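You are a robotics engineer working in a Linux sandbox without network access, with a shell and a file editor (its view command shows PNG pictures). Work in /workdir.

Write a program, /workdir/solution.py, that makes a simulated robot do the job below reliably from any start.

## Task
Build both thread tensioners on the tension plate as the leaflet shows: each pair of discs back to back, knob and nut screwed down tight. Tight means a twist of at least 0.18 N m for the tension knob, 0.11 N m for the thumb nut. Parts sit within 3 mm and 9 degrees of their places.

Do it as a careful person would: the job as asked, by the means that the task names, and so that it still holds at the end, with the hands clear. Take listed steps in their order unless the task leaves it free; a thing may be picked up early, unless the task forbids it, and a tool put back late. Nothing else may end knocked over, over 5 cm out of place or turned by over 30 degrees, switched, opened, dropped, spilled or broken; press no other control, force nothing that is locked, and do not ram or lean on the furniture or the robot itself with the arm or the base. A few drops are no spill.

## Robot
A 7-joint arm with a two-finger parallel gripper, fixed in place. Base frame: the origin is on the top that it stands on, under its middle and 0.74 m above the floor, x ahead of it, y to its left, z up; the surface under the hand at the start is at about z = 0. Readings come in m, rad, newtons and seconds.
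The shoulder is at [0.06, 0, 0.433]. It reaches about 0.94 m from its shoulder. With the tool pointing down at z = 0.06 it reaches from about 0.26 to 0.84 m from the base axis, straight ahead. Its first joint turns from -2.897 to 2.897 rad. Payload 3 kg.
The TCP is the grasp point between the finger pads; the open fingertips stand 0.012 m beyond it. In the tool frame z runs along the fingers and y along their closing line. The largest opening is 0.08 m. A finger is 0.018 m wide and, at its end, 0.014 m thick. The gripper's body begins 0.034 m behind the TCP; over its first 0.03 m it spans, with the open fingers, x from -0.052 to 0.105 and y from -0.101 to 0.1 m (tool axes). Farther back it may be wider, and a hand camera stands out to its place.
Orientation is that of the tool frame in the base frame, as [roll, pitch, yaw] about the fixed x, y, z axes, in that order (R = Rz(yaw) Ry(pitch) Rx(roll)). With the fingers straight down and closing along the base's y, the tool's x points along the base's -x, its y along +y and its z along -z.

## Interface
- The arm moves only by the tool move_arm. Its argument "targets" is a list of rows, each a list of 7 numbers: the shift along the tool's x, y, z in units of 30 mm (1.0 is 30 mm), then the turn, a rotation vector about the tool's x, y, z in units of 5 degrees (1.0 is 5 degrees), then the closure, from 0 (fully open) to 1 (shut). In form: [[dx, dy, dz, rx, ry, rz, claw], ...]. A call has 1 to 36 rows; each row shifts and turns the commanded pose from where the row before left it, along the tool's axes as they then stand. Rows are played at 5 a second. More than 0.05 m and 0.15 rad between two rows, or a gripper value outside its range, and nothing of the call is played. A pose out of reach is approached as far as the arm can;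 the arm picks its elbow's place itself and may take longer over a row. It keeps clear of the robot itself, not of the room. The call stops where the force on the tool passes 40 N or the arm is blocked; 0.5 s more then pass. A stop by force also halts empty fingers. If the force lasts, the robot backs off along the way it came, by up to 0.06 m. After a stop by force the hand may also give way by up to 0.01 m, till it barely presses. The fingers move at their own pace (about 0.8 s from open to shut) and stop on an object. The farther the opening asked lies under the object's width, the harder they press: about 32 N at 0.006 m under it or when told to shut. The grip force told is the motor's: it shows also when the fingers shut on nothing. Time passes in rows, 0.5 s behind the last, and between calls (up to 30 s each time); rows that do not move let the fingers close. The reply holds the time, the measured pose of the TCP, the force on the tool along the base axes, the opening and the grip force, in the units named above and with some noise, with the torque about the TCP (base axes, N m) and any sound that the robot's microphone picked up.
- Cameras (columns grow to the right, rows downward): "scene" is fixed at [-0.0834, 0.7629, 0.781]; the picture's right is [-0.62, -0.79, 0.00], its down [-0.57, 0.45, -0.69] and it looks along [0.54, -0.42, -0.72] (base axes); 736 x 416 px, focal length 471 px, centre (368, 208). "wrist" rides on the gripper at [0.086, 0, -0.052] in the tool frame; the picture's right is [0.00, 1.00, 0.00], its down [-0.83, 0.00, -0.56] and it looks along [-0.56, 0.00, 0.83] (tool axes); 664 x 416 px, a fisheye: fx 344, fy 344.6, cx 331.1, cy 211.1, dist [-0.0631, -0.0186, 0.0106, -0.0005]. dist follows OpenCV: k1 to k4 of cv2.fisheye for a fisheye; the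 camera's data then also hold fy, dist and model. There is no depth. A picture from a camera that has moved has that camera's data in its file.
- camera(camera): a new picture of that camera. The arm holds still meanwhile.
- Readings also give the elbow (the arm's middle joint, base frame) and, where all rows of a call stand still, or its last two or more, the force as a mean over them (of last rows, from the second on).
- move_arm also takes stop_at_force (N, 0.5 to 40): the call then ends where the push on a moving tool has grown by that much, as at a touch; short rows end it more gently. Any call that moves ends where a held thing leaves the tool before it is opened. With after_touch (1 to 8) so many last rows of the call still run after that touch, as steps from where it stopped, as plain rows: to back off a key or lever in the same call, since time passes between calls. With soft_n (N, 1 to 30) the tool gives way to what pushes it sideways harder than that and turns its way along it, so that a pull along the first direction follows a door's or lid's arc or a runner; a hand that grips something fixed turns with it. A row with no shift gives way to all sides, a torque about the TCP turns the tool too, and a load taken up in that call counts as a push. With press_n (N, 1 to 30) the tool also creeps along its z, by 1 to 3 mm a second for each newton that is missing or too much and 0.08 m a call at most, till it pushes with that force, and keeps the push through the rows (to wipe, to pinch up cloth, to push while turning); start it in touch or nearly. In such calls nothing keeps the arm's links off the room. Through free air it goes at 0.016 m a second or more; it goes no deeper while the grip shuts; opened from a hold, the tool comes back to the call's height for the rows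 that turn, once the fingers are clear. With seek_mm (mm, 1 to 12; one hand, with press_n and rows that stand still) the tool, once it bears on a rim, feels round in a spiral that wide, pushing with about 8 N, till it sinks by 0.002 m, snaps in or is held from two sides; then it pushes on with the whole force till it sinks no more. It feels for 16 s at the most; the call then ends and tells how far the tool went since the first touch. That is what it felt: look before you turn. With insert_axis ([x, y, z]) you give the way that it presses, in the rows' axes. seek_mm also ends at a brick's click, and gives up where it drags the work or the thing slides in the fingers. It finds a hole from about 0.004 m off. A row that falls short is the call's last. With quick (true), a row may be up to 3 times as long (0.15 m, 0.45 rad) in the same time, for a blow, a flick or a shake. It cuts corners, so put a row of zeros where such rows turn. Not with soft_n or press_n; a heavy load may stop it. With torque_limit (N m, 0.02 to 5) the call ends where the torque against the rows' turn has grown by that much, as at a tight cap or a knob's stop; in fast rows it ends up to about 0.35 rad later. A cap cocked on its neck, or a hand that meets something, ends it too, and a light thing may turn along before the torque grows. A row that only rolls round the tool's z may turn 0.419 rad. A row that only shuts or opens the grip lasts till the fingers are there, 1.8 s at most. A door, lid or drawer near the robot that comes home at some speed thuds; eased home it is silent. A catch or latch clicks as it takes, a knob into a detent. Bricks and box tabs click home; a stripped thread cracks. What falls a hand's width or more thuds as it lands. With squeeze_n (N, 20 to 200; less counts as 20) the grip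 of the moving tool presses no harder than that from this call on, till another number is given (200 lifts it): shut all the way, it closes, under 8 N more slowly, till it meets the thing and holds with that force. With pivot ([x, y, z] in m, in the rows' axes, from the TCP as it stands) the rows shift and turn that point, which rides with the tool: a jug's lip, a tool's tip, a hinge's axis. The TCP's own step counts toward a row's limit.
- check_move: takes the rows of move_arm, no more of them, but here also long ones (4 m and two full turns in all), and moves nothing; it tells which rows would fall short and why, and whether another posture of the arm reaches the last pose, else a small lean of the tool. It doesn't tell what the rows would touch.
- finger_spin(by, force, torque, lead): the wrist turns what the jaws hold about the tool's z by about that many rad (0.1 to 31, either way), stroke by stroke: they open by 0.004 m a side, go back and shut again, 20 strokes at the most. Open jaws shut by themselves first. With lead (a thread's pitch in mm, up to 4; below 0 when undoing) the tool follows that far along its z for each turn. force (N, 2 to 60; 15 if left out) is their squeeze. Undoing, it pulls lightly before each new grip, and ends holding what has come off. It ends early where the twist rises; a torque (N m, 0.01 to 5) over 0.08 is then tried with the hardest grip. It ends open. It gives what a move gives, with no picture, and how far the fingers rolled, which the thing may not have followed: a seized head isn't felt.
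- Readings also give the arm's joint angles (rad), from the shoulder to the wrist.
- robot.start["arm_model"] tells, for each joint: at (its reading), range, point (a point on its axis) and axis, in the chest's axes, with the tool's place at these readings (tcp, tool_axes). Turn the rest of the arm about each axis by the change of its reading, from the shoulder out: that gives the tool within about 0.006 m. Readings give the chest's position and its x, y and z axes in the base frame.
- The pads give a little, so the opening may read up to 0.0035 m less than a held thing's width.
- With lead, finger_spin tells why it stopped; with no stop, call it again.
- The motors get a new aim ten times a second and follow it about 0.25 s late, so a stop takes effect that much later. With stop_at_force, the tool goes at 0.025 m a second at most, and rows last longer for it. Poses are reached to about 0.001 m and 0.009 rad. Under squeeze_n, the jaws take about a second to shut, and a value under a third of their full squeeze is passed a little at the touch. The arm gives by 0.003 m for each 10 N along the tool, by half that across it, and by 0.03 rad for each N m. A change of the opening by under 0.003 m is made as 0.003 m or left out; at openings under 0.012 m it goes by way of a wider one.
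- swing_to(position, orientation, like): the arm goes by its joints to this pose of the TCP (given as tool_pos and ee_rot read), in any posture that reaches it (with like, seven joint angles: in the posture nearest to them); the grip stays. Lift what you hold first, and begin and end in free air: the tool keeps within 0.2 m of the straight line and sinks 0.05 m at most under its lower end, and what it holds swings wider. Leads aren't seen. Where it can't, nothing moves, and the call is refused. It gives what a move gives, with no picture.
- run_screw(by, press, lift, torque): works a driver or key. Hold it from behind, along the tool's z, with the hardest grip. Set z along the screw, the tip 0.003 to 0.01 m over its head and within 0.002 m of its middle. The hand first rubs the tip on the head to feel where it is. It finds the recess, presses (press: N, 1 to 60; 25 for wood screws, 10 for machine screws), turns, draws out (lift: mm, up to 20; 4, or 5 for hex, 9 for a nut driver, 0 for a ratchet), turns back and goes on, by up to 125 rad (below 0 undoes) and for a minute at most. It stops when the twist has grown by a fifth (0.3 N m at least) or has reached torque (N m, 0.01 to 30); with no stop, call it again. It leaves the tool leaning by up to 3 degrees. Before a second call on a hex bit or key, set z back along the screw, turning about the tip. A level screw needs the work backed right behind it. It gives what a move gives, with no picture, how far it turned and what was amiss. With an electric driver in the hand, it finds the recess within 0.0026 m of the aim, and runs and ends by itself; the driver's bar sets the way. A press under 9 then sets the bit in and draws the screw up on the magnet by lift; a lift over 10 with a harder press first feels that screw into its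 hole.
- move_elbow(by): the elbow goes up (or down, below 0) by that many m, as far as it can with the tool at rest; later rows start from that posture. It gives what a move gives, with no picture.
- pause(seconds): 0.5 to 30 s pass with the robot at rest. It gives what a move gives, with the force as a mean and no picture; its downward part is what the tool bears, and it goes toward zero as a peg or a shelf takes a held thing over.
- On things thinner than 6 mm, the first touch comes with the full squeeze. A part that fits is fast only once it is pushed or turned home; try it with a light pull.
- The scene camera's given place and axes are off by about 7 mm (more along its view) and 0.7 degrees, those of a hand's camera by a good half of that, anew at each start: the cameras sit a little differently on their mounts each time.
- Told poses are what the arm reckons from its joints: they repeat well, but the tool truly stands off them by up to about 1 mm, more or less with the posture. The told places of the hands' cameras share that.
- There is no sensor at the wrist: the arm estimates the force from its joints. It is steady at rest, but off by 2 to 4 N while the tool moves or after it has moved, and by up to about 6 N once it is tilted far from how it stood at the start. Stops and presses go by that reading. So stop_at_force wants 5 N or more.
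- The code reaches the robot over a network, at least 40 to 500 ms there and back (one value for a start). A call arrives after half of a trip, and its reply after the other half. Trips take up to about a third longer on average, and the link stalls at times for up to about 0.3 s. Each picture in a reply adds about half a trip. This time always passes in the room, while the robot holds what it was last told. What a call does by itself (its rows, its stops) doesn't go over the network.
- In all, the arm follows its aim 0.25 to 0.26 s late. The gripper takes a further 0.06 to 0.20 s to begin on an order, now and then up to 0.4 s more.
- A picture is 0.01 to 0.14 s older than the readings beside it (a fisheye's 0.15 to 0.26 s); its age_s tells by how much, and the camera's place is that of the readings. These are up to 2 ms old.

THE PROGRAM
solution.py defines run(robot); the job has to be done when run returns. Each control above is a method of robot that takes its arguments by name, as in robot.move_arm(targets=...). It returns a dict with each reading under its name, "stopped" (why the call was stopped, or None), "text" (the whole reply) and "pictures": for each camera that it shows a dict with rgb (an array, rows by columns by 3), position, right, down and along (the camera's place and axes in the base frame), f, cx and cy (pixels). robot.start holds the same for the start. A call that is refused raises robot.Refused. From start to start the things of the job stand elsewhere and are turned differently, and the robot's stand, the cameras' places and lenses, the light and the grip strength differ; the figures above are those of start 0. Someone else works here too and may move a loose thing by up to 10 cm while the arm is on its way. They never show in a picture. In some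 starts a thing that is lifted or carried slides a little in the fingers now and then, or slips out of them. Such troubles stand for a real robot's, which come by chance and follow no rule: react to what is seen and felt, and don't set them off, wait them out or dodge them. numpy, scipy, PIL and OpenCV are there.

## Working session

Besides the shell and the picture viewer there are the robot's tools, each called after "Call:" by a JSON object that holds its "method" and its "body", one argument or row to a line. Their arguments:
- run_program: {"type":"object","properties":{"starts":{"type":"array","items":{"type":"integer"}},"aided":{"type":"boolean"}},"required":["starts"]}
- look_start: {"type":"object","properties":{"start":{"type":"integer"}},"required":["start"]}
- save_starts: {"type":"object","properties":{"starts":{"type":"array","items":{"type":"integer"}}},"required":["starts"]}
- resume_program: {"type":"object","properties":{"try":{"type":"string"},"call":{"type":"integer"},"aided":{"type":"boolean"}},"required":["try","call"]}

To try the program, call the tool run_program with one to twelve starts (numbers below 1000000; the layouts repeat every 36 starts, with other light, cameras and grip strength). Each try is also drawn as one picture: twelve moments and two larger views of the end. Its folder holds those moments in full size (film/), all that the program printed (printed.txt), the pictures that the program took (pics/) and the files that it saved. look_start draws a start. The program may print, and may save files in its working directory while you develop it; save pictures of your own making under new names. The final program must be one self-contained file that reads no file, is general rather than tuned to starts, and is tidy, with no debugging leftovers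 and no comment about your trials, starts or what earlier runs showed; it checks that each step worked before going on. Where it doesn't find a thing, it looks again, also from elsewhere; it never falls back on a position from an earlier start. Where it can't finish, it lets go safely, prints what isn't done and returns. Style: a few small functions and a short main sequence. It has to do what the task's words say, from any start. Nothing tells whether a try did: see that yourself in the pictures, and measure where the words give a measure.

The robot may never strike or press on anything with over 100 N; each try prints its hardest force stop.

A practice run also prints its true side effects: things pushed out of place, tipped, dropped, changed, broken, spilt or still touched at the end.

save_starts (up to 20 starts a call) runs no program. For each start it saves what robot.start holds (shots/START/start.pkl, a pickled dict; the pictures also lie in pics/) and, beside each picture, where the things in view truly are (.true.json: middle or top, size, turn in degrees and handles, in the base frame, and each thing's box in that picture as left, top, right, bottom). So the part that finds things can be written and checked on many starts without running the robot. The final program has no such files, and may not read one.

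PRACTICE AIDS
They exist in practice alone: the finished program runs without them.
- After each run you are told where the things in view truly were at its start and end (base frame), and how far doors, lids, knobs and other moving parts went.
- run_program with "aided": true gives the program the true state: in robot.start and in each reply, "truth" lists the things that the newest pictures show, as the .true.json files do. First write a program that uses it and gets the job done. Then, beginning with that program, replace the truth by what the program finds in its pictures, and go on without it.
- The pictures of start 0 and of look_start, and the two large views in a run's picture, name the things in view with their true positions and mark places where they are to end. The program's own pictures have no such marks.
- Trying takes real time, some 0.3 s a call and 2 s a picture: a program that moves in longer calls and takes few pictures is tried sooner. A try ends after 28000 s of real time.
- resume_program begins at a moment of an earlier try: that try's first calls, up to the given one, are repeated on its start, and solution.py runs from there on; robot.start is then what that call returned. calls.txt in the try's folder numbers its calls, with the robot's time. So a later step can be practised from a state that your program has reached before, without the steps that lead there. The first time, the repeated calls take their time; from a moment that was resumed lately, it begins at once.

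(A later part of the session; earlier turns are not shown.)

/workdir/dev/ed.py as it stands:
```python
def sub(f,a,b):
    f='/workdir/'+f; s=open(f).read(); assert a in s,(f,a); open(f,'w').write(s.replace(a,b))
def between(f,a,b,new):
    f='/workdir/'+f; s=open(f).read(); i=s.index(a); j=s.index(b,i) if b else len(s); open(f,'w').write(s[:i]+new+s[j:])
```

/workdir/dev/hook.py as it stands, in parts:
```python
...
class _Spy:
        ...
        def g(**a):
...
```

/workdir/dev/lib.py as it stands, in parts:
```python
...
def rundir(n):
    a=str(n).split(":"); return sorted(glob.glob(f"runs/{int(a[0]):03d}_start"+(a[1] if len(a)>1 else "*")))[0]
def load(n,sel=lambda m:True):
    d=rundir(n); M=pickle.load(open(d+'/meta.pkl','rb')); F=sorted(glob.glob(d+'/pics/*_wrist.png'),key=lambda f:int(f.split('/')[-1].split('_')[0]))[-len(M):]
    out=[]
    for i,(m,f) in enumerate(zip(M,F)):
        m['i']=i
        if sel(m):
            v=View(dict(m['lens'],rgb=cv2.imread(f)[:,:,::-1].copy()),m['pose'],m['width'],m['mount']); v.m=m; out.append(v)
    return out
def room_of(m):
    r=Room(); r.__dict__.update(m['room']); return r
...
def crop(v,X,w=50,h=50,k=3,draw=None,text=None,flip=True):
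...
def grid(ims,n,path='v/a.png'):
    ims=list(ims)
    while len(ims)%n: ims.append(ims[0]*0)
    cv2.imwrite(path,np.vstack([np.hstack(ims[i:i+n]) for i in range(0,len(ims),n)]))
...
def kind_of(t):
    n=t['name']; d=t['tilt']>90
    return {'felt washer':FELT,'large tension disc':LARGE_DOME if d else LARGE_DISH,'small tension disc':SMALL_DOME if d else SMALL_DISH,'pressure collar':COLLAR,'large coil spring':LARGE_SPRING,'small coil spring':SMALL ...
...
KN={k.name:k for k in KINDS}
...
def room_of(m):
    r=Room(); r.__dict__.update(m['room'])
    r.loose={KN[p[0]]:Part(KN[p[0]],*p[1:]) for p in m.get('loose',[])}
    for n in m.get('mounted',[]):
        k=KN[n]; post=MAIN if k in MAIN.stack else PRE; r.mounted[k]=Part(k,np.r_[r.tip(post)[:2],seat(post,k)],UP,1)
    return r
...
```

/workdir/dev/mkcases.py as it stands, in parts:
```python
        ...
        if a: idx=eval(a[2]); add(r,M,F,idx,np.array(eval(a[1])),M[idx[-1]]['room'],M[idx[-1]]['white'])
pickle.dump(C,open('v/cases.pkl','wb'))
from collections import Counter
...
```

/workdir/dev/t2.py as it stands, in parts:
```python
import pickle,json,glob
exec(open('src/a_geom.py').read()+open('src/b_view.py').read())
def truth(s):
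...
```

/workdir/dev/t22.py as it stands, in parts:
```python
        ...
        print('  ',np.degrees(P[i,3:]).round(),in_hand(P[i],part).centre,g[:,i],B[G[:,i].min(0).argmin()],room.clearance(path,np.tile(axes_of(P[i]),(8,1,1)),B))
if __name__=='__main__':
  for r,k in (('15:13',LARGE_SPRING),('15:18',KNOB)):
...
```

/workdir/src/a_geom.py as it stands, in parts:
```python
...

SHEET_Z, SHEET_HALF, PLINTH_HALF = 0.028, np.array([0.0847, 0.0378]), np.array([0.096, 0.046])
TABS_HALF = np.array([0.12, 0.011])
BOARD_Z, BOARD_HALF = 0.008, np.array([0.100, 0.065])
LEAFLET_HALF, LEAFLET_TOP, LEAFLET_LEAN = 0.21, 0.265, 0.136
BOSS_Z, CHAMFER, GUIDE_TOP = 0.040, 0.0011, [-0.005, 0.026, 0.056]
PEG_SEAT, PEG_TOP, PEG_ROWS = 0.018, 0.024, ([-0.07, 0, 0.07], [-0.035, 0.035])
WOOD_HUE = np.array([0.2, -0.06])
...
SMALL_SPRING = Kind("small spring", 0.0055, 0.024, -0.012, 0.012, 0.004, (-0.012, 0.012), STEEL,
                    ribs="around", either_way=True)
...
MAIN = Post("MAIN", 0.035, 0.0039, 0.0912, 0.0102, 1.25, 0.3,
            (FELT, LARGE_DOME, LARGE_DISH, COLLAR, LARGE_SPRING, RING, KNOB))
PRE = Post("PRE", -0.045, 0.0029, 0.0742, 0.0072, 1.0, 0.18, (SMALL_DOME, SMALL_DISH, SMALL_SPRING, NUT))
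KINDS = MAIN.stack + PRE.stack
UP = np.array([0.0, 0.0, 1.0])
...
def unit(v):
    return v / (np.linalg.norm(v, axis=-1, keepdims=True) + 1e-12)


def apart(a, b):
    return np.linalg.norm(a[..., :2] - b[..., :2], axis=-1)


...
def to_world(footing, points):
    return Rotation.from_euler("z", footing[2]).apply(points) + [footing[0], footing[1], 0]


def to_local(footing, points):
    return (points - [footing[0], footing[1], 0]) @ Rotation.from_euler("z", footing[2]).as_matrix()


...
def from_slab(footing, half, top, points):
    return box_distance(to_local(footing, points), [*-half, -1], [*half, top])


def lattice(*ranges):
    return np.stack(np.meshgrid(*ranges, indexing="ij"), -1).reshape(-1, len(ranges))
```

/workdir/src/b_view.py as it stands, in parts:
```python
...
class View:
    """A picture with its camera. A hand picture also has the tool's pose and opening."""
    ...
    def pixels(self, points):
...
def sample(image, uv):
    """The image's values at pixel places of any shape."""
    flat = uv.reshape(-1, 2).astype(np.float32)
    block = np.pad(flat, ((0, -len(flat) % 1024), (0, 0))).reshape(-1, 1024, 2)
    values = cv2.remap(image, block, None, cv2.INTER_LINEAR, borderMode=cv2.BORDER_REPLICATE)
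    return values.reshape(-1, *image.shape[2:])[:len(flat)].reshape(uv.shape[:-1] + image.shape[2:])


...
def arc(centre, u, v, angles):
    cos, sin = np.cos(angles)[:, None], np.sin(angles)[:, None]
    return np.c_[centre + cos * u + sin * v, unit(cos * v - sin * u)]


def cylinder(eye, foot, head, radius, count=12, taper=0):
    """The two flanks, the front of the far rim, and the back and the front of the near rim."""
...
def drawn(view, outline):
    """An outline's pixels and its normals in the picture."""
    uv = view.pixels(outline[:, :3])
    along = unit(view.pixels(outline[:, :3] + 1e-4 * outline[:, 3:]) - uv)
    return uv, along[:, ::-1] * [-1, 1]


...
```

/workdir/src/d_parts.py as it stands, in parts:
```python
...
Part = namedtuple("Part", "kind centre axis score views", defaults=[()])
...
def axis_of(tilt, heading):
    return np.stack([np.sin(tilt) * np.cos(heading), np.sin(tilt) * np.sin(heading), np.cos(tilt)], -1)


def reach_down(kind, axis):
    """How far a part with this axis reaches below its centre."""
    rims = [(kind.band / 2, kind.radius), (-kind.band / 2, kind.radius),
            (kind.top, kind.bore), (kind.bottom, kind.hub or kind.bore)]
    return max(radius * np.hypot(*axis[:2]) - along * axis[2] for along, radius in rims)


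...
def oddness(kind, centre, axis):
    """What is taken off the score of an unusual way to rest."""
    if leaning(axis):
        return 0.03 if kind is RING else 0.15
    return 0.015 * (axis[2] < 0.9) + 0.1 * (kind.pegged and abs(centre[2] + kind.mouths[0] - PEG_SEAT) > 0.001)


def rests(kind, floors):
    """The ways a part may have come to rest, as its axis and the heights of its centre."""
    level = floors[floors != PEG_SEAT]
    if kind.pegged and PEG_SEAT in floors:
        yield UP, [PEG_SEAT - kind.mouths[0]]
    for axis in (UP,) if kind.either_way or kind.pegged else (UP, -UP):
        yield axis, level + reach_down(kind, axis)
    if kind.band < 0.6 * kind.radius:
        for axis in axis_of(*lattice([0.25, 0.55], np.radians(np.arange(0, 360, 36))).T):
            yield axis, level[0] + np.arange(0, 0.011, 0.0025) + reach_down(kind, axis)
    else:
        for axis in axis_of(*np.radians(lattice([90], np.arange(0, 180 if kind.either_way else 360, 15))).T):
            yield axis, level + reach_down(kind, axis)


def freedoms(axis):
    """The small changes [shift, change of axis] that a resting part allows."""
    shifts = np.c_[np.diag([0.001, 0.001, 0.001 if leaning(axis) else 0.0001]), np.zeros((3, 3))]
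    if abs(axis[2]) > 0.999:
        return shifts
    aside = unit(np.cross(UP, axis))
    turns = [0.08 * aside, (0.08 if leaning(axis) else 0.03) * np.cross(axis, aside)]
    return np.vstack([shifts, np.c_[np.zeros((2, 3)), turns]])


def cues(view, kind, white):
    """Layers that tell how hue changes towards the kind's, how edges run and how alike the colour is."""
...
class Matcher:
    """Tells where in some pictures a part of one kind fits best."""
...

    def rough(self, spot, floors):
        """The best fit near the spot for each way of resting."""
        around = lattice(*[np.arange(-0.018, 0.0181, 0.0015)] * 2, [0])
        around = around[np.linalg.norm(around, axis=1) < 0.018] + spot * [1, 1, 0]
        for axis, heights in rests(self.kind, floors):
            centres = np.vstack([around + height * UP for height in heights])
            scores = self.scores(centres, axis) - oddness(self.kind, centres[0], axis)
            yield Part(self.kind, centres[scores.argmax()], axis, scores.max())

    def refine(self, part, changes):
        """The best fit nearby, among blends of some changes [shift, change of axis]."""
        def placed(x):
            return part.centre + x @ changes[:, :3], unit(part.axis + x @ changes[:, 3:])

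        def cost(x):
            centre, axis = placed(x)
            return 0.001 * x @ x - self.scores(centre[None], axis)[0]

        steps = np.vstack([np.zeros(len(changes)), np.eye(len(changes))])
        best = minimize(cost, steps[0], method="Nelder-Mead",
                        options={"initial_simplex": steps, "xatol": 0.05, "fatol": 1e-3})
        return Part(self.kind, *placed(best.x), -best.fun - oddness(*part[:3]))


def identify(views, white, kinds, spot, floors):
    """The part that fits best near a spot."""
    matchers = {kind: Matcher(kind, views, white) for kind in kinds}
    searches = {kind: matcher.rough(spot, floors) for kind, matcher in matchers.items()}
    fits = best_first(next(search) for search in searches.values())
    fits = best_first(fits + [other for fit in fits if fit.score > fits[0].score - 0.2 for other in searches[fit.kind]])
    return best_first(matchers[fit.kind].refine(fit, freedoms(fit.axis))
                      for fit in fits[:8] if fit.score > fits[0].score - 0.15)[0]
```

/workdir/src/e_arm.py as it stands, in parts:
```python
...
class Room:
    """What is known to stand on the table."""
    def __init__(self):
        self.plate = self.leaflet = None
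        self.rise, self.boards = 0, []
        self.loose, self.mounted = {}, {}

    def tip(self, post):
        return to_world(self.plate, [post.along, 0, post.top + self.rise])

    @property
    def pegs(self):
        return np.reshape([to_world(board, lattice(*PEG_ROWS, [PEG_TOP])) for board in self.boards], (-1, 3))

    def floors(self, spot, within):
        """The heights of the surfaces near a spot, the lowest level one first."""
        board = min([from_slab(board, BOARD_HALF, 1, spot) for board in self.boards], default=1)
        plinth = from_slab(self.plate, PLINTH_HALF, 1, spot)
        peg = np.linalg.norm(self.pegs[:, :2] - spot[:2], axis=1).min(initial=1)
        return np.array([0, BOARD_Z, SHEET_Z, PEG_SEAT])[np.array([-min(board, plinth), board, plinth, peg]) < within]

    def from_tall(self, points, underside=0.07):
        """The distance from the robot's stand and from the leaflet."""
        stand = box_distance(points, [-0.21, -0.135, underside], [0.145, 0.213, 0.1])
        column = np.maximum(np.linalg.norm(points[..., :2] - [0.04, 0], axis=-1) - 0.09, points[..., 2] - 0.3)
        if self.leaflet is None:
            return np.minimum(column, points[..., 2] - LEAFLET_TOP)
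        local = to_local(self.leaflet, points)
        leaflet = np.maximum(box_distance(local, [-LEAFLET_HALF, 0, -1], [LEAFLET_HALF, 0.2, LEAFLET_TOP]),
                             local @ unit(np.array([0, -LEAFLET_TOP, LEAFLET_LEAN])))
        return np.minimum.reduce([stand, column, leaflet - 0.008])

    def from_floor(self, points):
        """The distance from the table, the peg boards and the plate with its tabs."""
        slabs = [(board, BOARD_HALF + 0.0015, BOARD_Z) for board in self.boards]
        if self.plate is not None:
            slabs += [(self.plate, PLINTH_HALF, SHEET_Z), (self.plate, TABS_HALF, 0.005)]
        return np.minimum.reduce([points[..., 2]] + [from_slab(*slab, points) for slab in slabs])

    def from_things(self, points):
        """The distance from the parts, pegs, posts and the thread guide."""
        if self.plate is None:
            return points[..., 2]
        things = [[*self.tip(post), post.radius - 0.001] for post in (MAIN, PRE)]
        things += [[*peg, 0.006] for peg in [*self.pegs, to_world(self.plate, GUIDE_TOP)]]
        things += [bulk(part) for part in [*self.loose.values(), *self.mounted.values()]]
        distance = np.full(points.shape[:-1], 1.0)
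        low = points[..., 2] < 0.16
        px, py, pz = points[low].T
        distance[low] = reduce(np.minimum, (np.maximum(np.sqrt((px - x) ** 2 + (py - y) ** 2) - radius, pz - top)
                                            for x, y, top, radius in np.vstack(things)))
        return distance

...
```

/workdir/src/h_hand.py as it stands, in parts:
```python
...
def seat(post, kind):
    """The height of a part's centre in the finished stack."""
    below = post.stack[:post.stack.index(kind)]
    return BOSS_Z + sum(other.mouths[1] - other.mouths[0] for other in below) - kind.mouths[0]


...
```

```bash
cd /workdir && git init -q 2>/dev/null; printf 'runs\nshots\nv\npics\nstart0\n__pycache__\n' > .gitignore; git add -A >/dev/null 2>&1; git -c user.name=x -c user.email=x@x commit -qm "state after run 17" ; python3 - <<'E'
import sys; sys.path.insert(0,'dev')
from ed import *
between('src/a_geom.py','SHEET_Z, SHEET_HALF','BOARD_Z,','''SHEET_Z, SHEET_HALF = 0.028, np.array([0.0847, 0.0378])
PLINTH_Z, PLINTH_HALF = 0.025, np.array([0.100, 0.048])
TABS_Z, TABS_HALF = 0.004, np.array([0.122, 0.012])
''')
between('src/e_arm.py','    @property\n    def pegs','    def from_tall','''    def slabs(self):
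        """The plate with its tabs and the peg boards, as (footing, half sizes, top)."""
        plate = [(SHEET_HALF, SHEET_Z), (PLINTH_HALF, PLINTH_Z), (TABS_HALF, TABS_Z)] * (self.plate is not None)
        return [(self.plate, *slab) for slab in plate] + [(board, BOARD_HALF + 0.0015, BOARD_Z) for board in self.boards]

    def floor(self, points):
        """The height of the surface under points."""
        return np.max([top * (from_slab(footing, half, 1, points) < 0) for footing, half, top in self.slabs()], 0)

''')
between('src/e_arm.py','    def from_floor','    def from_things','''    def from_floor(self, points):
        return np.minimum.reduce([points[..., 2]] + [from_slab(*slab, points) for slab in self.slabs()])

''')
sub('src/e_arm.py','''        things += [[*peg, 0.006] for peg in [*self.pegs, to_world(self.plate, GUIDE_TOP)]]
''','''        things += [[*self.tip(post)[:2], BOSS_Z + 0.001, post.boss_radius] for post in (MAIN, PRE)]
        things += [[*to_world(self.plate, GUIDE_TOP), 0.006]]
        things += [[*peg, 0.006] for board in self.boards for peg in to_world(board, lattice(*PEG_ROWS, [PEG_TOP]))]
''')
between('src/d_parts.py','def rests','def freedoms','''def rests(kind):
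    """The ways a part may have come to rest, as its axis and the heights of its centre above the floor."""
    if kind.pegged:
        yield UP, [PEG_SEAT - BOARD_Z - kind.mouths[0]]
    for axis in (UP,) if kind.either_way or kind.pegged else (UP, -UP):
        yield axis, [reach_down(kind, axis)]
    if kind.band < 0.6 * kind.radius:
        for axis in axis_of(*lattice([0.25, 0.55], np.radians(np.arange(0, 360, 36))).T):
            yield axis, np.arange(-0.0025, 0.011, 0.0025) + reach_down(kind, axis)
    else:
        for axis in axis_of(*np.radians(lattice([90], np.arange(0, 180 if kind.either_way else 360, 15))).T):
            yield axis, [reach_down(kind, axis)]


''')
between('src/d_parts.py','    def rough','    def refine','''    def rough(self, spot, room):
        """The best fit near the spot for each way of resting."""
        around = lattice(*[np.arange(-0.018, 0.0181, 0.0015)] * 2, [0])
        around = around[np.linalg.norm(around, axis=1) < 0.018] + spot
        around[:, 2] = room.floor(around)
        taken = (room.from_things(around) < 0) & (around[:, 2] != BOARD_Z)
        for axis, heights in rests(self.kind):
            centres = np.vstack([around + height * UP for height in heights])
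            scores = self.scores(centres, axis) - np.tile(taken, len(heights))
            centre = centres[scores.argmax()]
            yield Part(self.kind, centre, axis, scores.max() - oddness(self.kind, centre, axis))

''')
sub('src/d_parts.py','def identify(views, white, kinds, spot, floors):','def identify(views, white, kinds, spot, room):')
sub('src/d_parts.py','matcher.rough(spot, floors)','matcher.rough(spot, room)')
E
cat > dev/bench.py <<'E'
from lib import *
import lib
from multiprocessing import Pool
cv2.setNumThreads(0)
C=pickle.load(open('v/cases.pkl','rb'))
def views_of(c): return [View(dict(l,rgb=cv2.imread(f)[:,:,::-1].copy()),p,w,m) for f,l,p,w,m in c['views']]
def room_c(c): r=Room(); r.__dict__.update(c['room']); return r
def one(a):
    i,names=a; c=C[i]; V=views_of(c); room=room_c(c); out={}
    for n in names:
        p=lib.identify(V,c['white'],[KN[n]],c['spot'],room); k=p.kind
        e=p.centre+p.axis*(k.top+k.bottom)/2-c['true']['centre'] if c['true'] else to_local(room.plate,p.centre)
        out[n]=(p.score,e*1e3,np.degrees(np.arccos(p.axis[2])))
    return out
def bench(names,sel=None,show=6):
    hard=pickle.load(open('v/hard.pkl','rb')) if os.path.exists('v/hard.pkl') and sel is None else None
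    J=[(i,[n for n in names if hard is None or (i,n) in hard or c['true'] and kind_of(c['true']).name==n]) for i,c in enumerate(C) if sel is None or sel(c)]
    J=[j for j in J if j[1]]
    with Pool(2) as P: R=P.map(one,J,4)
    for n in names:
        rows=[(i,*r[n]) for (i,_),r in zip(J,R) if n in r]
        T=[x for x in rows if C[x[0]]['true'] and kind_of(C[x[0]]['true']).name==n]; F=sorted([x for x in rows if x[0] not in [t[0] for t in T]],key=lambda x:-x[1])
        for lab,S in (('up',[x for x in T if not 10<C[x[0]]['true']['tilt']<170]),('odd',[x for x in T if 10<C[x[0]]['true']['tilt']<170])):
            if not S: continue
            s=np.array([x[1] for x in S]); e=np.array([np.linalg.norm(x[2][:2]) for x in S]); bad=[(x[0],C[x[0]]['run'],round(float(x[1]),2),round(x[3]),x[2].round(1).tolist()) for x in S if np.linalg.norm(x[2])>2.2 or abs(x[3]-C[x[0]]['true']['tilt'])>12 and not KN[n].pegged]
            print(n,lab,len(S),'score',np.percentile(s,[0,10,50,100]).round(2),'err',np.percentile(e,[50,90,100]).round(2),'bad',len(bad),bad[:4])
        for lab,S in (('cross',[x for x in F if C[x[0]]['true']]),('clutter',[x for x in F if not C[x[0]]['true']])):
            print('   ',lab,[(x[0],round(float(x[1]),2),round(x[3]),(C[x[0]]['true']['name'][:12],C[x[0]]['true']['tilt']) if C[x[0]]['true'] else x[2].round().astype(int).tolist()) for x in S[:show]])
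    return J,R
if __name__=='__main__':
    names=[n.replace('_',' ') for n in sys.argv[1:]]
    bench(names)
E
export OMP_NUM_THREADS=1; time python3 - <<'E'
import sys; sys.path.insert(0,'dev')
from bench import *
J,R=bench(['small spring','large spring','thumb nut'],lambda c:not c['true'] or not kind_of(c['true']).pegged)
pickle.dump({(i,n) for (i,_),r in zip(J,R) for n in r if r[n][0]>(.3 if C[i]['true'] else .22)},open('v/hard.pkl','wb'))
E
```

```text
Still running in the background as job /tmp/bash_jobs.1000/3f94e70d8f23 (pid 28590).bash: git: command not found
```

```bash
cat /tmp/bash_jobs.1000/3f94e70d8f23/stdout /tmp/bash_jobs.1000/3f94e70d8f23/stderr; cd /workdir; rm -f .gitignore; mkdir -p bak; cp runs/017_start4/solution.py bak/run17.py
```

```text
small spring up 32 score [0.55 0.59 0.63 0.73] err [0.48 1.21 1.63] bad 0 []
small spring odd 19 score [0.31 0.33 0.51 0.57] err [ 0.61  2.61 17.25] bad 3 [(102, '14:19', 0.35, 0, [12.9, -11.5, 10.0]), (591, '17:19', 0.33, 93, [2.7, -0.6, -0.5]), (595, '17:19', 0.33, 87, [0.7, 2.5, -0.5])]
    cross [(98, 0.53, 0, ('large coil s', 0)), (65, 0.53, 0, ('large coil s', 0)), (681, 0.52, 0, ('large coil s', 0)), (299, 0.51, 0, ('large coil s', 0)), (156, 0.51, 0, ('large coil s', 0)), (428, 0.49, 0, ('large coil s', 0))]
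    clutter [(368, 0.42, 86, [-544, -392, 5]), (430, 0.41, 78, [-609, -84, 5]), (429, 0.41, 78, [-610, -124, 5]), (666, 0.4, 95, [-79, -28, 34]), (474, 0.4, 88, [-113, 0, 9]), (240, 0.4, 77, [-610, -213, 5])]
large spring up 27 score [0.46 0.62 0.68 0.77] err [0.64 1.14 1.65] bad 0 []
large spring odd 8 score [0.47 0.47 0.5  0.54] err [0.82 1.14 1.25] bad 0 []
    cross [(119, 0.51, 0, ('scale ring', 19)), (102, 0.44, 82, ('small coil s', 90)), (124, 0.43, 0, ('small coil s', 0)), (56, 0.42, 0, ('small coil s', 0)), (59, 0.42, 0, ('scale ring', 19)), (460, 0.41, 0, ('thumb nut', 0))]
    clutter [(430, 0.43, 79, [-605, -82, 7]), (429, 0.43, 80, [-605, -126, 7]), (245, 0.43, 90, [-568, -392, 7]), (256, 0.42, 79, [-606, -137, 7]), (360, 0.42, 90, [78, 28, 32]), (445, 0.42, 81, [-111, 0, 11])]
thumb nut up 28 score [0.55 0.57 0.64 0.79] err [0.7  1.04 1.21] bad 0 []
thumb nut odd 15 score [0.28 0.29 0.31 0.43] err [2.75 2.92 4.2 ] bad 12 [(502, '17:1', 0.3, 0, [2.3, 0.6, -2.8]), (507, '17:1', 0.29, 0, [2.6, 0.8, -2.8]), (520, '17:1', 0.3, 0, [2.6, 0.8, -2.8]), (522, '17:1', 0.28, 0, [4.2, 0.3, -3.0])]
    cross [(119, 0.46, 0, ('scale ring', 19)), (161, 0.46, 0, ('scale ring', 18)), (72, 0.46, 0, ('scale ring', 22)), (307, 0.45, 97, ('scale ring', 0)), (147, 0.44, 0, ('scale ring', 26)), (684, 0.43, 0, ('scale ring', 0))]
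    clutter [(390, 0.39, 89, [-541, -389, 12]), (360, 0.38, 91, [81, 21, 37]), (446, 0.37, 90, [-81, 19, 37]), (355, 0.36, 92, [81, 22, 37]), (450, 0.35, 91, [-293, 246, 12]), (578, 0.34, 88, [-75, 198, 12])]
bash: line 120: git: command not found

real	15m10.163s
user	29m42.665s
sys	0m6.734s
```

```bash
cd /workdir && python3 - <<'E'
import sys; sys.path.insert(0,'dev')
from ed import *
between('src/d_parts.py','def cues','class Matcher','''def cues(view, kind, white):
    """Layers that tell how the look changes away from the kind's, how edges run and how alike the look is."""
    def slopes(image):
        return np.stack([cv2.Sobel(image, -1, dx, 1 - dx) / 8 for dx in (1, 0)], -1)

    if view.edges is None:
        x, y = np.moveaxis(slopes(cv2.GaussianBlur(view.tint, (0, 0), 0.8) * np.float32([1, 0.8, 0.5])), -1, 0)
        view.edges = cv2.GaussianBlur(np.stack([x * x - y * y, 2 * x * y, x * x + y * y], -1).sum(2), (0, 0), 1.0)
    contrast = np.sqrt(view.edges[..., 2]) + 1e-6
    off = np.linalg.norm(cv2.GaussianBlur(view.tint[..., 1:], (0, 0), 1.0) - np.float32(white + kind.hue), axis=-1)
    off /= np.float32(np.linalg.norm(WOOD_HUE - kind.hue))
    if kind.ribs == "around":
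        off = X[0] * np.minimum(off, 1.5) + X[1] / (1 + (cv2.GaussianBlur(contrast, (0, 0), 1.5) / X[2]) ** 2)
    rise = slopes(off)
    rise /= np.hypot(np.linalg.norm(rise, axis=-1, keepdims=True), 0.1)
    edges = view.edges[..., :2] / (contrast * (contrast + 0.025))[..., None]
    return np.dstack([rise, edges, 1 - 2 * np.clip(off - 0.2, 0, 0.8)])

X = [0.5, 0.6, 0.04, 2, 0.15, 0.1, 0.25]
def pattern(view, kind, centre, axis):
    """Pixel offsets from the part's centre, and the weights that the cues have there."""
    rims = cylinder(view.place, centre - axis * kind.band / 2, centre + axis * kind.band / 2, kind.radius, 16, kind.taper)
    facing = unit(view.place - centre) @ axis
    u = unit(np.cross(np.cross(axis, view.place - centre), axis))
    v = np.cross(axis, u)
    rims[1][:, :3] -= 0.0006 * u
    around, front = np.linspace(0, 6, 12), np.linspace(-0.9, 0.9, 7)
    wall, face = (kind.wall, 1) if abs(axis[2]) > 0.5 else (1, kind.wall)
    smooth = abs(facing) if kind.ribs == "around" else wall
    pieces = [(rims[0], wall, smooth), (rims[1], wall, wall), (rims[2], face, face),
              (rims[3], 1 - kind.wall, 1 - kind.wall / 2)]
    if kind.hub and facing < 0.6:
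        hub = cylinder(view.place, centre + axis * kind.bottom, centre - axis * kind.band / 2, kind.hub, 10)
        pieces += [(hub[i], 0.3, 1) for i in ((0, 1) if facing > 0 else (0, 2, 3))]
    if facing < -0.4 or facing > 0.4 and not kind.hub:
        mouth = centre + axis * kind.mouths[int(facing > 0)]
        pieces.append((arc(mouth, kind.bore * u, kind.bore * v, around), 0, 1))
    if kind.ribs:
        steps = np.linspace(-0.4, 0.4, 4 * X[3]) if kind.ribs == "around" else (-0.25, 0, 0.25)
        ribs = np.vstack([arc(centre + axis * kind.band * k, kind.radius * u, kind.radius * v, front) for k in steps])
        ribs[:, 3:] = axis if kind.ribs == "along" else ribs[:, 3:]
        pieces.append((ribs, 0, 1 - facing ** 2))
    uv, normal = drawn(view, np.vstack([piece[0] for piece in pieces]))
    border, edge = np.vstack([np.tile(piece[1:], (len(piece[0]), 1)) for piece in pieces]).T
    offsets = uv - view.pixels(centre)
    normal *= np.sign((normal * offsets).sum(1, keepdims=True))
    (x, y), border, edge, rim = normal.T, border / border.sum(), edge / edge.sum(), border > 0
    weights = np.c_[X[6] * border * x, X[6] * border * y, 0.5 * edge * (x * x - y * y), edge * x * y, 0 * x]
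    alike = np.outer(border[rim], [0, 0, 0, 0, 1])
    return (np.vstack([offsets, 0.7 * offsets[rim], (offsets + 7 * normal)[rim]]),
            np.vstack([weights, X[4] * alike, -X[5] * alike]).astype(np.float32))


''')
E
cat > dev/t28.py <<'E'
from bench import *
ims=[[],[],[]]
odd=[i for i,c in enumerate(C) if c['true'] and 'spring' in c['true']['name'] and c['true']['tilt']==90]
seen=set(); sel=[]
for i in odd:
    if C[i]['run'] not in seen: seen.add(C[i]['run']); sel.append(i)
print([(i,C[i]['run']) for i in sel])
for i in sel[:8]+[98,119,474,666]:
    c=C[i]; v=views_of(c)[1]; L=cues(v,SMALL_SPRING,c['white']); p=np.clip(v.pixels(c['spot']).round().astype(int),55,[608,360]); cut=lambda a:a[p[1]-55:p[1]+55,p[0]-55:p[0]+55]
    ims[0].append(cut(np.clip(v.rgb[...,::-1],0,255).astype(np.uint8))); g=lambda a:cut(np.dstack([np.clip(a,0,255).astype(np.uint8)]*3))
    ims[1].append(g(L[...,4]*127+127)); ims[2].append(g(cv2.GaussianBlur(np.sqrt(v.edges[...,2]),(0,0),1.5)*2000))
grid(sum(ims,[]),len(ims[0]))
E
python3 dev/t28.py
```

```text
[(33, '13:8'), (44, '13:21'), (88, '14:10'), (102, '14:19'), (120, '14:22'), (131, '14:24'), (175, '15:13'), (223, '16:10'), (568, '17:19'), (618, '17:21'), (650, '17:22'), (689, '17:8')]
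```

View /workdir/v/a.png

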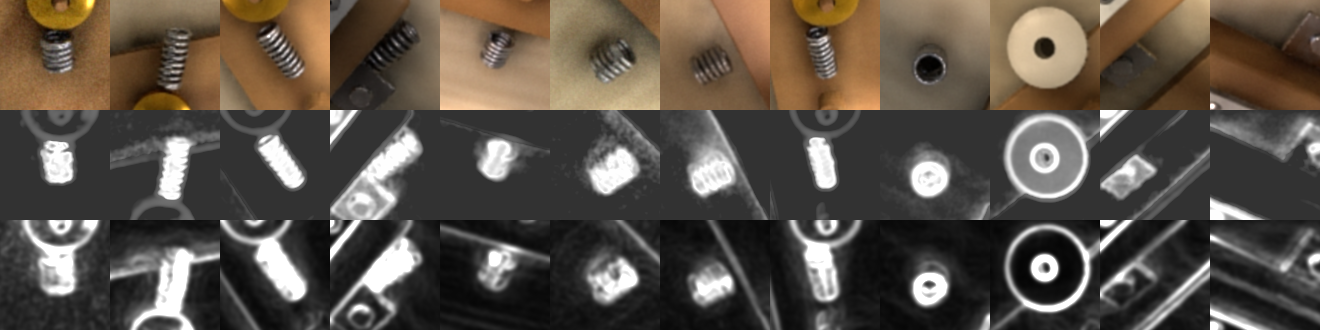

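```bash
cd /workdir && export OMP_NUM_THREADS=1; python3 - <<'E'
import pickle
H=pickle.load(open('v/hard.pkl','rb')); print(len(H))
E
time python3 dev/bench.py small_spring large_spring thumb_nut
```

```text
656
small spring up 32 score [0.52 0.55 0.58 0.67] err [0.46 1.12 1.66] bad 0 []
small spring odd 19 score [0.35 0.37 0.51 0.56] err [0.48 1.87 2.76] bad 2 [(591, '17:19', 0.37, 94, [2.7, -0.5, -0.5]), (595, '17:19', 0.37, 93, [2.7, -0.5, -0.5])]
    cross [(98, 0.54, 0, ('large coil s', 0)), (299, 0.53, 0, ('large coil s', 0)), (65, 0.53, 0, ('large coil s', 0)), (681, 0.51, 0, ('large coil s', 0)), (156, 0.5, 0, ('large coil s', 0)), (188, 0.48, 0, ('large coil s', 0))]
    clutter [(469, 0.29, 97, [-114, 1, 9]), (472, 0.29, 97, [-114, 1, 9]), (483, 0.29, 97, [-114, 1, 9]), (467, 0.29, 97, [-114, 1, 9]), (429, 0.28, 81, [-607, -124, 5]), (576, 0.26, 0, [-77, 176, 12])]
large spring up 27 score [0.49 0.59 0.64 0.7 ] err [0.63 1.1  1.71] bad 0 []
large spring odd 8 score [0.46 0.47 0.5  0.53] err [0.84 0.97 1.05] bad 0 []
    cross [(124, 0.44, 0, ('small coil s', 0)), (349, 0.44, 0, ('small coil s', 0)), (78, 0.43, 0, ('small coil s', 0)), (56, 0.42, 0, ('small coil s', 0)), (142, 0.42, 0, ('small coil s', 0)), (553, 0.41, 0, ('small coil s', 0))]
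    clutter [(508, 0.36, 0, [-44, 3, 35]), (477, 0.34, 0, [-47, 2, 35]), (576, 0.32, 85, [-68, 178, 7]), (374, 0.32, 0, [116, -5, 11]), (318, 0.3, 78, [-111, 0, 11]), (579, 0.28, 0, [80, 31, 35])]
thumb nut up 28 score [0.5  0.52 0.59 0.75] err [0.69 1.02 1.33] bad 0 []
thumb nut odd 15 score [0.27 0.29 0.33 0.37] err [0.89 1.41 2.8 ] bad 1 [(523, '17:1', 0.27, 0, [2.8, 0.5, -3.0])]
    cross [(119, 0.37, 0, ('scale ring', 19)), (72, 0.37, 0, ('scale ring', 22)), (147, 0.36, 0, ('scale ring', 26)), (161, 0.36, 0, ('scale ring', 18)), (307, 0.36, 0, ('scale ring', 0)), (684, 0.34, 0, ('scale ring', 0))]
    clutter [(390, 0.22, 89, [-540, -390, 12]), (573, 0.22, 90, [36, 17, 40]), (653, 0.22, 89, [32, 15, 40]), (658, 0.22, 89, [32, 15, 40]), (508, 0.21, 89, [-64, 3, 40]), (374, 0.2, 89, [112, -10, 16])]
real	7m47.369s
user	15m21.196s
sys	0m3.418s
```

```bash
cd /workdir && export OMP_NUM_THREADS=1; cat > dev/t29.py <<'E'
from bench import *
ims=[]
for i in map(int,sys.argv[1:]):
    c=C[i]; V=views_of(c); k=kind_of(c['true']); q=identify(V,c['white'],[k],c['spot'],room_c(c)); print(i,c['run'],q.score,q.axis,(q.centre+q.axis*(k.top+k.bottom)/2-c['true']['centre'])*1e3)
    for v in V:
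        L=cues(v,k,c['white']); o,w=pattern(v,k,q.centre,q.axis); s=(sample(L,v.pixels(q.centre)+o)*w).sum(0)
        p=v.pixels(q.centre).round().astype(int); im=cv2.resize(cv2.copyMakeBorder(np.clip(v.rgb[...,::-1],0,255).astype(np.uint8),99,99,99,99,0)[p[1]+44:p[1]+154,p[0]+44:p[0]+154],None,fx=3,fy=3)
        for a in ((v.pixels(q.centre)+o-p+55.5)*3)[w[:,4]==0]: cv2.circle(im,tuple(a.astype(int).tolist()),1,(0,255,0),-1)
        cv2.putText(im,f'{i} {s[:2].sum():.2f} {s[2:4].sum():.2f} {s[4]:.2f}',(2,14),0,.5,(0,255,255)); ims.append(im)
grid(ims,4)
E
python3 - <<'E'
import pickle
C=pickle.load(open('/workdir/v/cases.pkl','rb')); print([(i,c['run'],len(c['idx'])) for i,c in enumerate(C) if c['true'] and 'nut' in c['true']['name'] and c['true']['tilt']>45])
E
python3 dev/t29.py 591 502
```

```text
[(11, '13:1', 2), (502, '17:1', 4), (503, '17:1', 2), (507, '17:1', 4), (509, '17:1', 2), (520, '17:1', 4), (522, '17:1', 2), (523, '17:1', 2), (524, '17:1', 2), (525, '17:1', 2), (536, '17:1', 2), (537, '17:1', 2), (540, '17:1', 2), (541, '17:1', 2), (542, '17:1', 2)]
591 17:19 0.3727842079601391 [-0.6394  0.7664 -0.062 ] [ 2.7031 -0.4621 -0.466 ]
502 17:1 0.3227058693588291 [ 0.9975 -0.0047 -0.0702] [-0.5988  0.9174  0.2706]
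```

View /workdir/v/a.png

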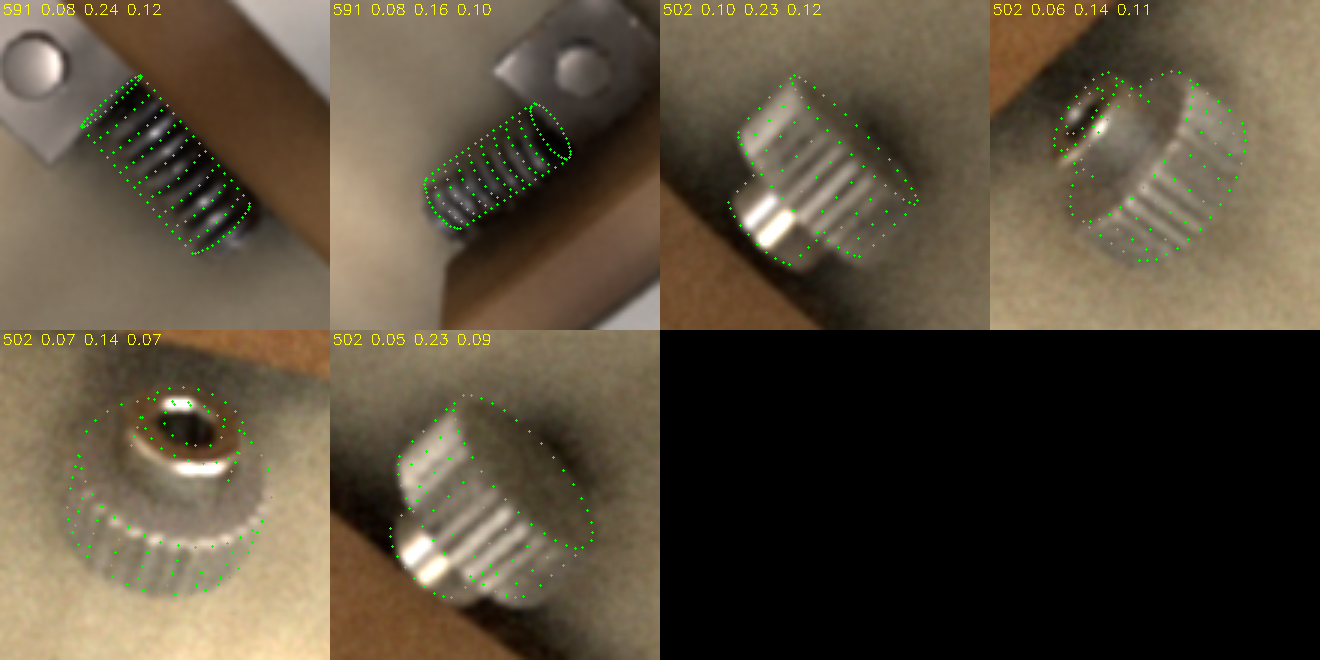

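```bash
cd /workdir && for d in runs/017_start{22,19,21,4,8,1} ; do echo == $d; grep -E " set | spin " $d/log.txt | sed -E 's/ +/ /g; s/the twist at the wrist //' | cut -c1-170; done
```

```text
== runs/017_start22
 591 1070 set True [-0.55 -0.02 -1.55] [-3.3, -0.7, 0.8]
 592 1135 spin None [-0.15 0.08 -5.05] 0.0002 [('fingers rolled', 18.326)]
 593 1159 spin rose to the torque asked for [-0.15 0.08 -5.45] -0.0002 [('fingers rolled', 0.716)]
 759 1414 set True [-0.42 -0.05 -0.62] [-1.9, -0.5, 2.6]
 760 1479 spin None [-0.32 -0.25 -4.12] 0.0021 [('fingers rolled', 20.769)]
 761 1540 spin None [ 0.18 0.25 -6.72] -0.0005 [('fingers rolled', 15.708)]
 762 1577 spin rose to the torque asked for [-0.02 -0.05 -6.72] -0.0005 [('fingers rolled', 2.286)]
== runs/017_start19
 485 862 set True [-0.5 -0.08 -1.5 ] [-0.5, -0.4, 1.1]
 486 926 spin None [-0.3 0.12 -6.1 ] -0.001 [('fingers rolled', 18.85)]
 487 980 spin rose to the torque asked for [-0.7 -0.08 -6.7 ] -0.0016 [('fingers rolled', 3.229)]
== runs/017_start21
 562 978 set True [ 0.25 -0.4 -0.47] [0.8, 0.2, -0.8]
 563 1043 spin None [-0.65 -0.2 -4.27] 0.0005 [('fingers rolled', 17.453)]
 564 1078 spin rose to the torque asked for [-0.45 0. -4.57] 0.0002 [('fingers rolled', 3.211)]
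 675 1232 set True [-0.29 -0.12 -0.43] [0.3, -0.2, -0.6]
 676 1296 spin None [-0.59 -1.12 -2.83] 0.0029 [('fingers rolled', 21.118)]
 677 1360 spin None [-0.59 -0.12 -5.23] 0.0005 [('fingers rolled', 15.708)]
 678 1380 spin rose to the torque asked for [-0.59 -0.22 -5.23] 0.0005 [('fingers rolled', 0.035)]
== runs/017_start4
 346 637 set True [ 0.09 -0.16 -1.56] [-0.4, 0.5, -0.5]
 347 702 spin None [ 0.19 0.44 -4.96] 0.0002 [('fingers rolled', 18.326)]
 348 727 spin rose to the torque asked for [ 0.09 0.04 -5.36] -0.0002 [('fingers rolled', 0.82)]
 457 909 set True [ 0.02 0.03 -0.14] [0.1, 2.1, 1.7]
 458 972 spin None [ 0.02 0.43 -2.64] 0.0035 [('fingers rolled', 17.104)]
 459 1034 spin None [ 0.32 0.43 -5.64] 0.0005 [('fingers rolled', 15.708)]
 460 1069 spin rose to the torque asked for [ 0.32 -0.07 -6.24] -0.0001 [('fingers rolled', 4.102)]
== runs/017_start8
 361 704 set True [-0.21 0.23 -1.81] [-0.2, 1.0, 1.1]
 362 770 spin None [ 0.89 -0.17 -6.01] -0.0007 [('fingers rolled', 19.024)]
 363 808 spin rose to the torque asked for [ 0.59 -1.27 -4.21] 0.0011 [('fingers rolled', 3.211)]
 482 1010 set True [0.15 0.04 0.01] [-0.4, 0.7, 1.9]
 483 1073 spin None [ 0.25 -0.26 -2.79] 0.0035 [('fingers rolled', 17.453)]
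 484 1135 spin None [ 0.05 0.04 -3.79] 0.0025 [('fingers rolled', 15.708)]
 485 1170 spin rose to the torque asked for [-0.05 -0.36 -3.89] 0.0024 [('fingers rolled', 3.648)]
== runs/017_start1
 633 1082 set True [ 0. 0.16 -1.89] [0.7, -0.1, 1.0]
 634 1155 spin rose to the torque asked for [-0.1 -0.04 -6.59] -0.0018 [('fingers rolled', 18.937)]
```

```bash
cd /workdir && export OMP_NUM_THREADS=1; cat > dev/t30.py <<'E'
from lib import *
D={k:[] for k in KINDS}; N={k:[] for k in KINDS}; ims=[]
def scan(v,room,k):
    post=MAIN if k in MAIN.stack else PRE; dz=np.arange(-.003,.0121,.0005); M=Matcher(k,[v],v.m['white'])
    c=np.r_[room.tip(post)[:2],seat(post,k)+room.rise]
    side=v.tool[:,1]; P=lattice(dz,np.arange(-.001,.0011,.0005)); s=M.scores(c+P[:,:1]*UP+P[:,1:]*side,UP)
    return s.max(),P[s.argmax(),0]*1e3,s[abs(P[:,0])<.0021].max()
for r in '16:2 16:3 16:9 16:10 17:0 17:1 17:4 17:8 17:18 17:19 17:21 17:22'.split():
    M=pickle.load(open(rundir(r)+'/meta.pkl','rb'))
    for v in load(r,lambda m:m['stack'][-1]=='advance' and not m['hold']):
        room=room_of(v.m); post=min((MAIN,PRE),key=lambda p:apart(room.tip(p),v.pose)); todo=[k for k in post.stack if k not in room.mounted]
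        D[todo[0]].append(scan(v,room,todo[0]))
        if todo[1:]: N[todo[1]].append(scan(v,room,todo[1]))
        if r=='17:4': ims.append(crop(v,np.r_[room.tip(post)[:2],seat(post,todo[0])],100,100,1))
for k in KINDS:
    d=np.array(D[k]); n=np.array(N[k] or [[0,0,0]]); print(f'{k.name:18s}',np.percentile(d[:,2],[0,50,100]).round(2),'absent',np.percentile(n[:,2],[0,50,100]).round(2),'dz',d[:,1].round(1))
grid(ims,6)
E
python3 dev/t30.py
```

```text
felt washer        [0.61 0.64 0.67] absent [0. 0. 0.] dz [-0.5 -1.  -0.5  0.5  1.  -0.5  0.5 -1.5]
lower large disc   [0.2  0.23 0.25] absent [0.08 0.12 0.14] dz [-2.   1.  -1.   0.   0.5 -0.5  0.  -2. ]
upper large disc   [0.19 0.26 0.27] absent [0.05 0.11 0.14] dz [-0.5  0.  -1.5 -0.5 -2.5  0.  -1.  -1.5]
pressure collar    [0.23 0.26 0.34] absent [0.03 0.04 0.07] dz [ 0.  -1.  -0.5  2.5 -0.5  1.  -3. ]
large spring       [0.19 0.34 0.39] absent [0.06 0.08 0.2 ] dz [-1.5 -1.   0.5  4.5 -3.   0.   1. ]
scale ring         [0.37 0.47 0.52] absent [0.   0.07 0.23] dz [ 0.5 -1.  -0.5  1.  -1.  -3.   1.5]
tension knob       [0.55 0.57 0.59] absent [0.01 0.03 0.09] dz [-0.5 -0.5 -1.  -1.  -1.  -1. ]
lower small disc   [0.68 0.7  0.72] absent [0. 0. 0.] dz [-1.   1.  -0.5  0.   0.5  1.   0.  -1. ]
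upper small disc   [0.45 0.55 0.7 ] absent [0.21 0.28 0.34] dz [-0.5 -1.   1.5  0.5  0.   0.5  0.5  0.5]
small spring       [0.36 0.47 0.5 ] absent [0.07 0.12 0.23] dz [1.  2.5 1.5 0.5 0.  0.5 4. ]
thumb nut          [0.55 0.56 0.58] absent [-0.04  0.02  0.08] dz [ 0.  -0.5 -1.   0. ]
```

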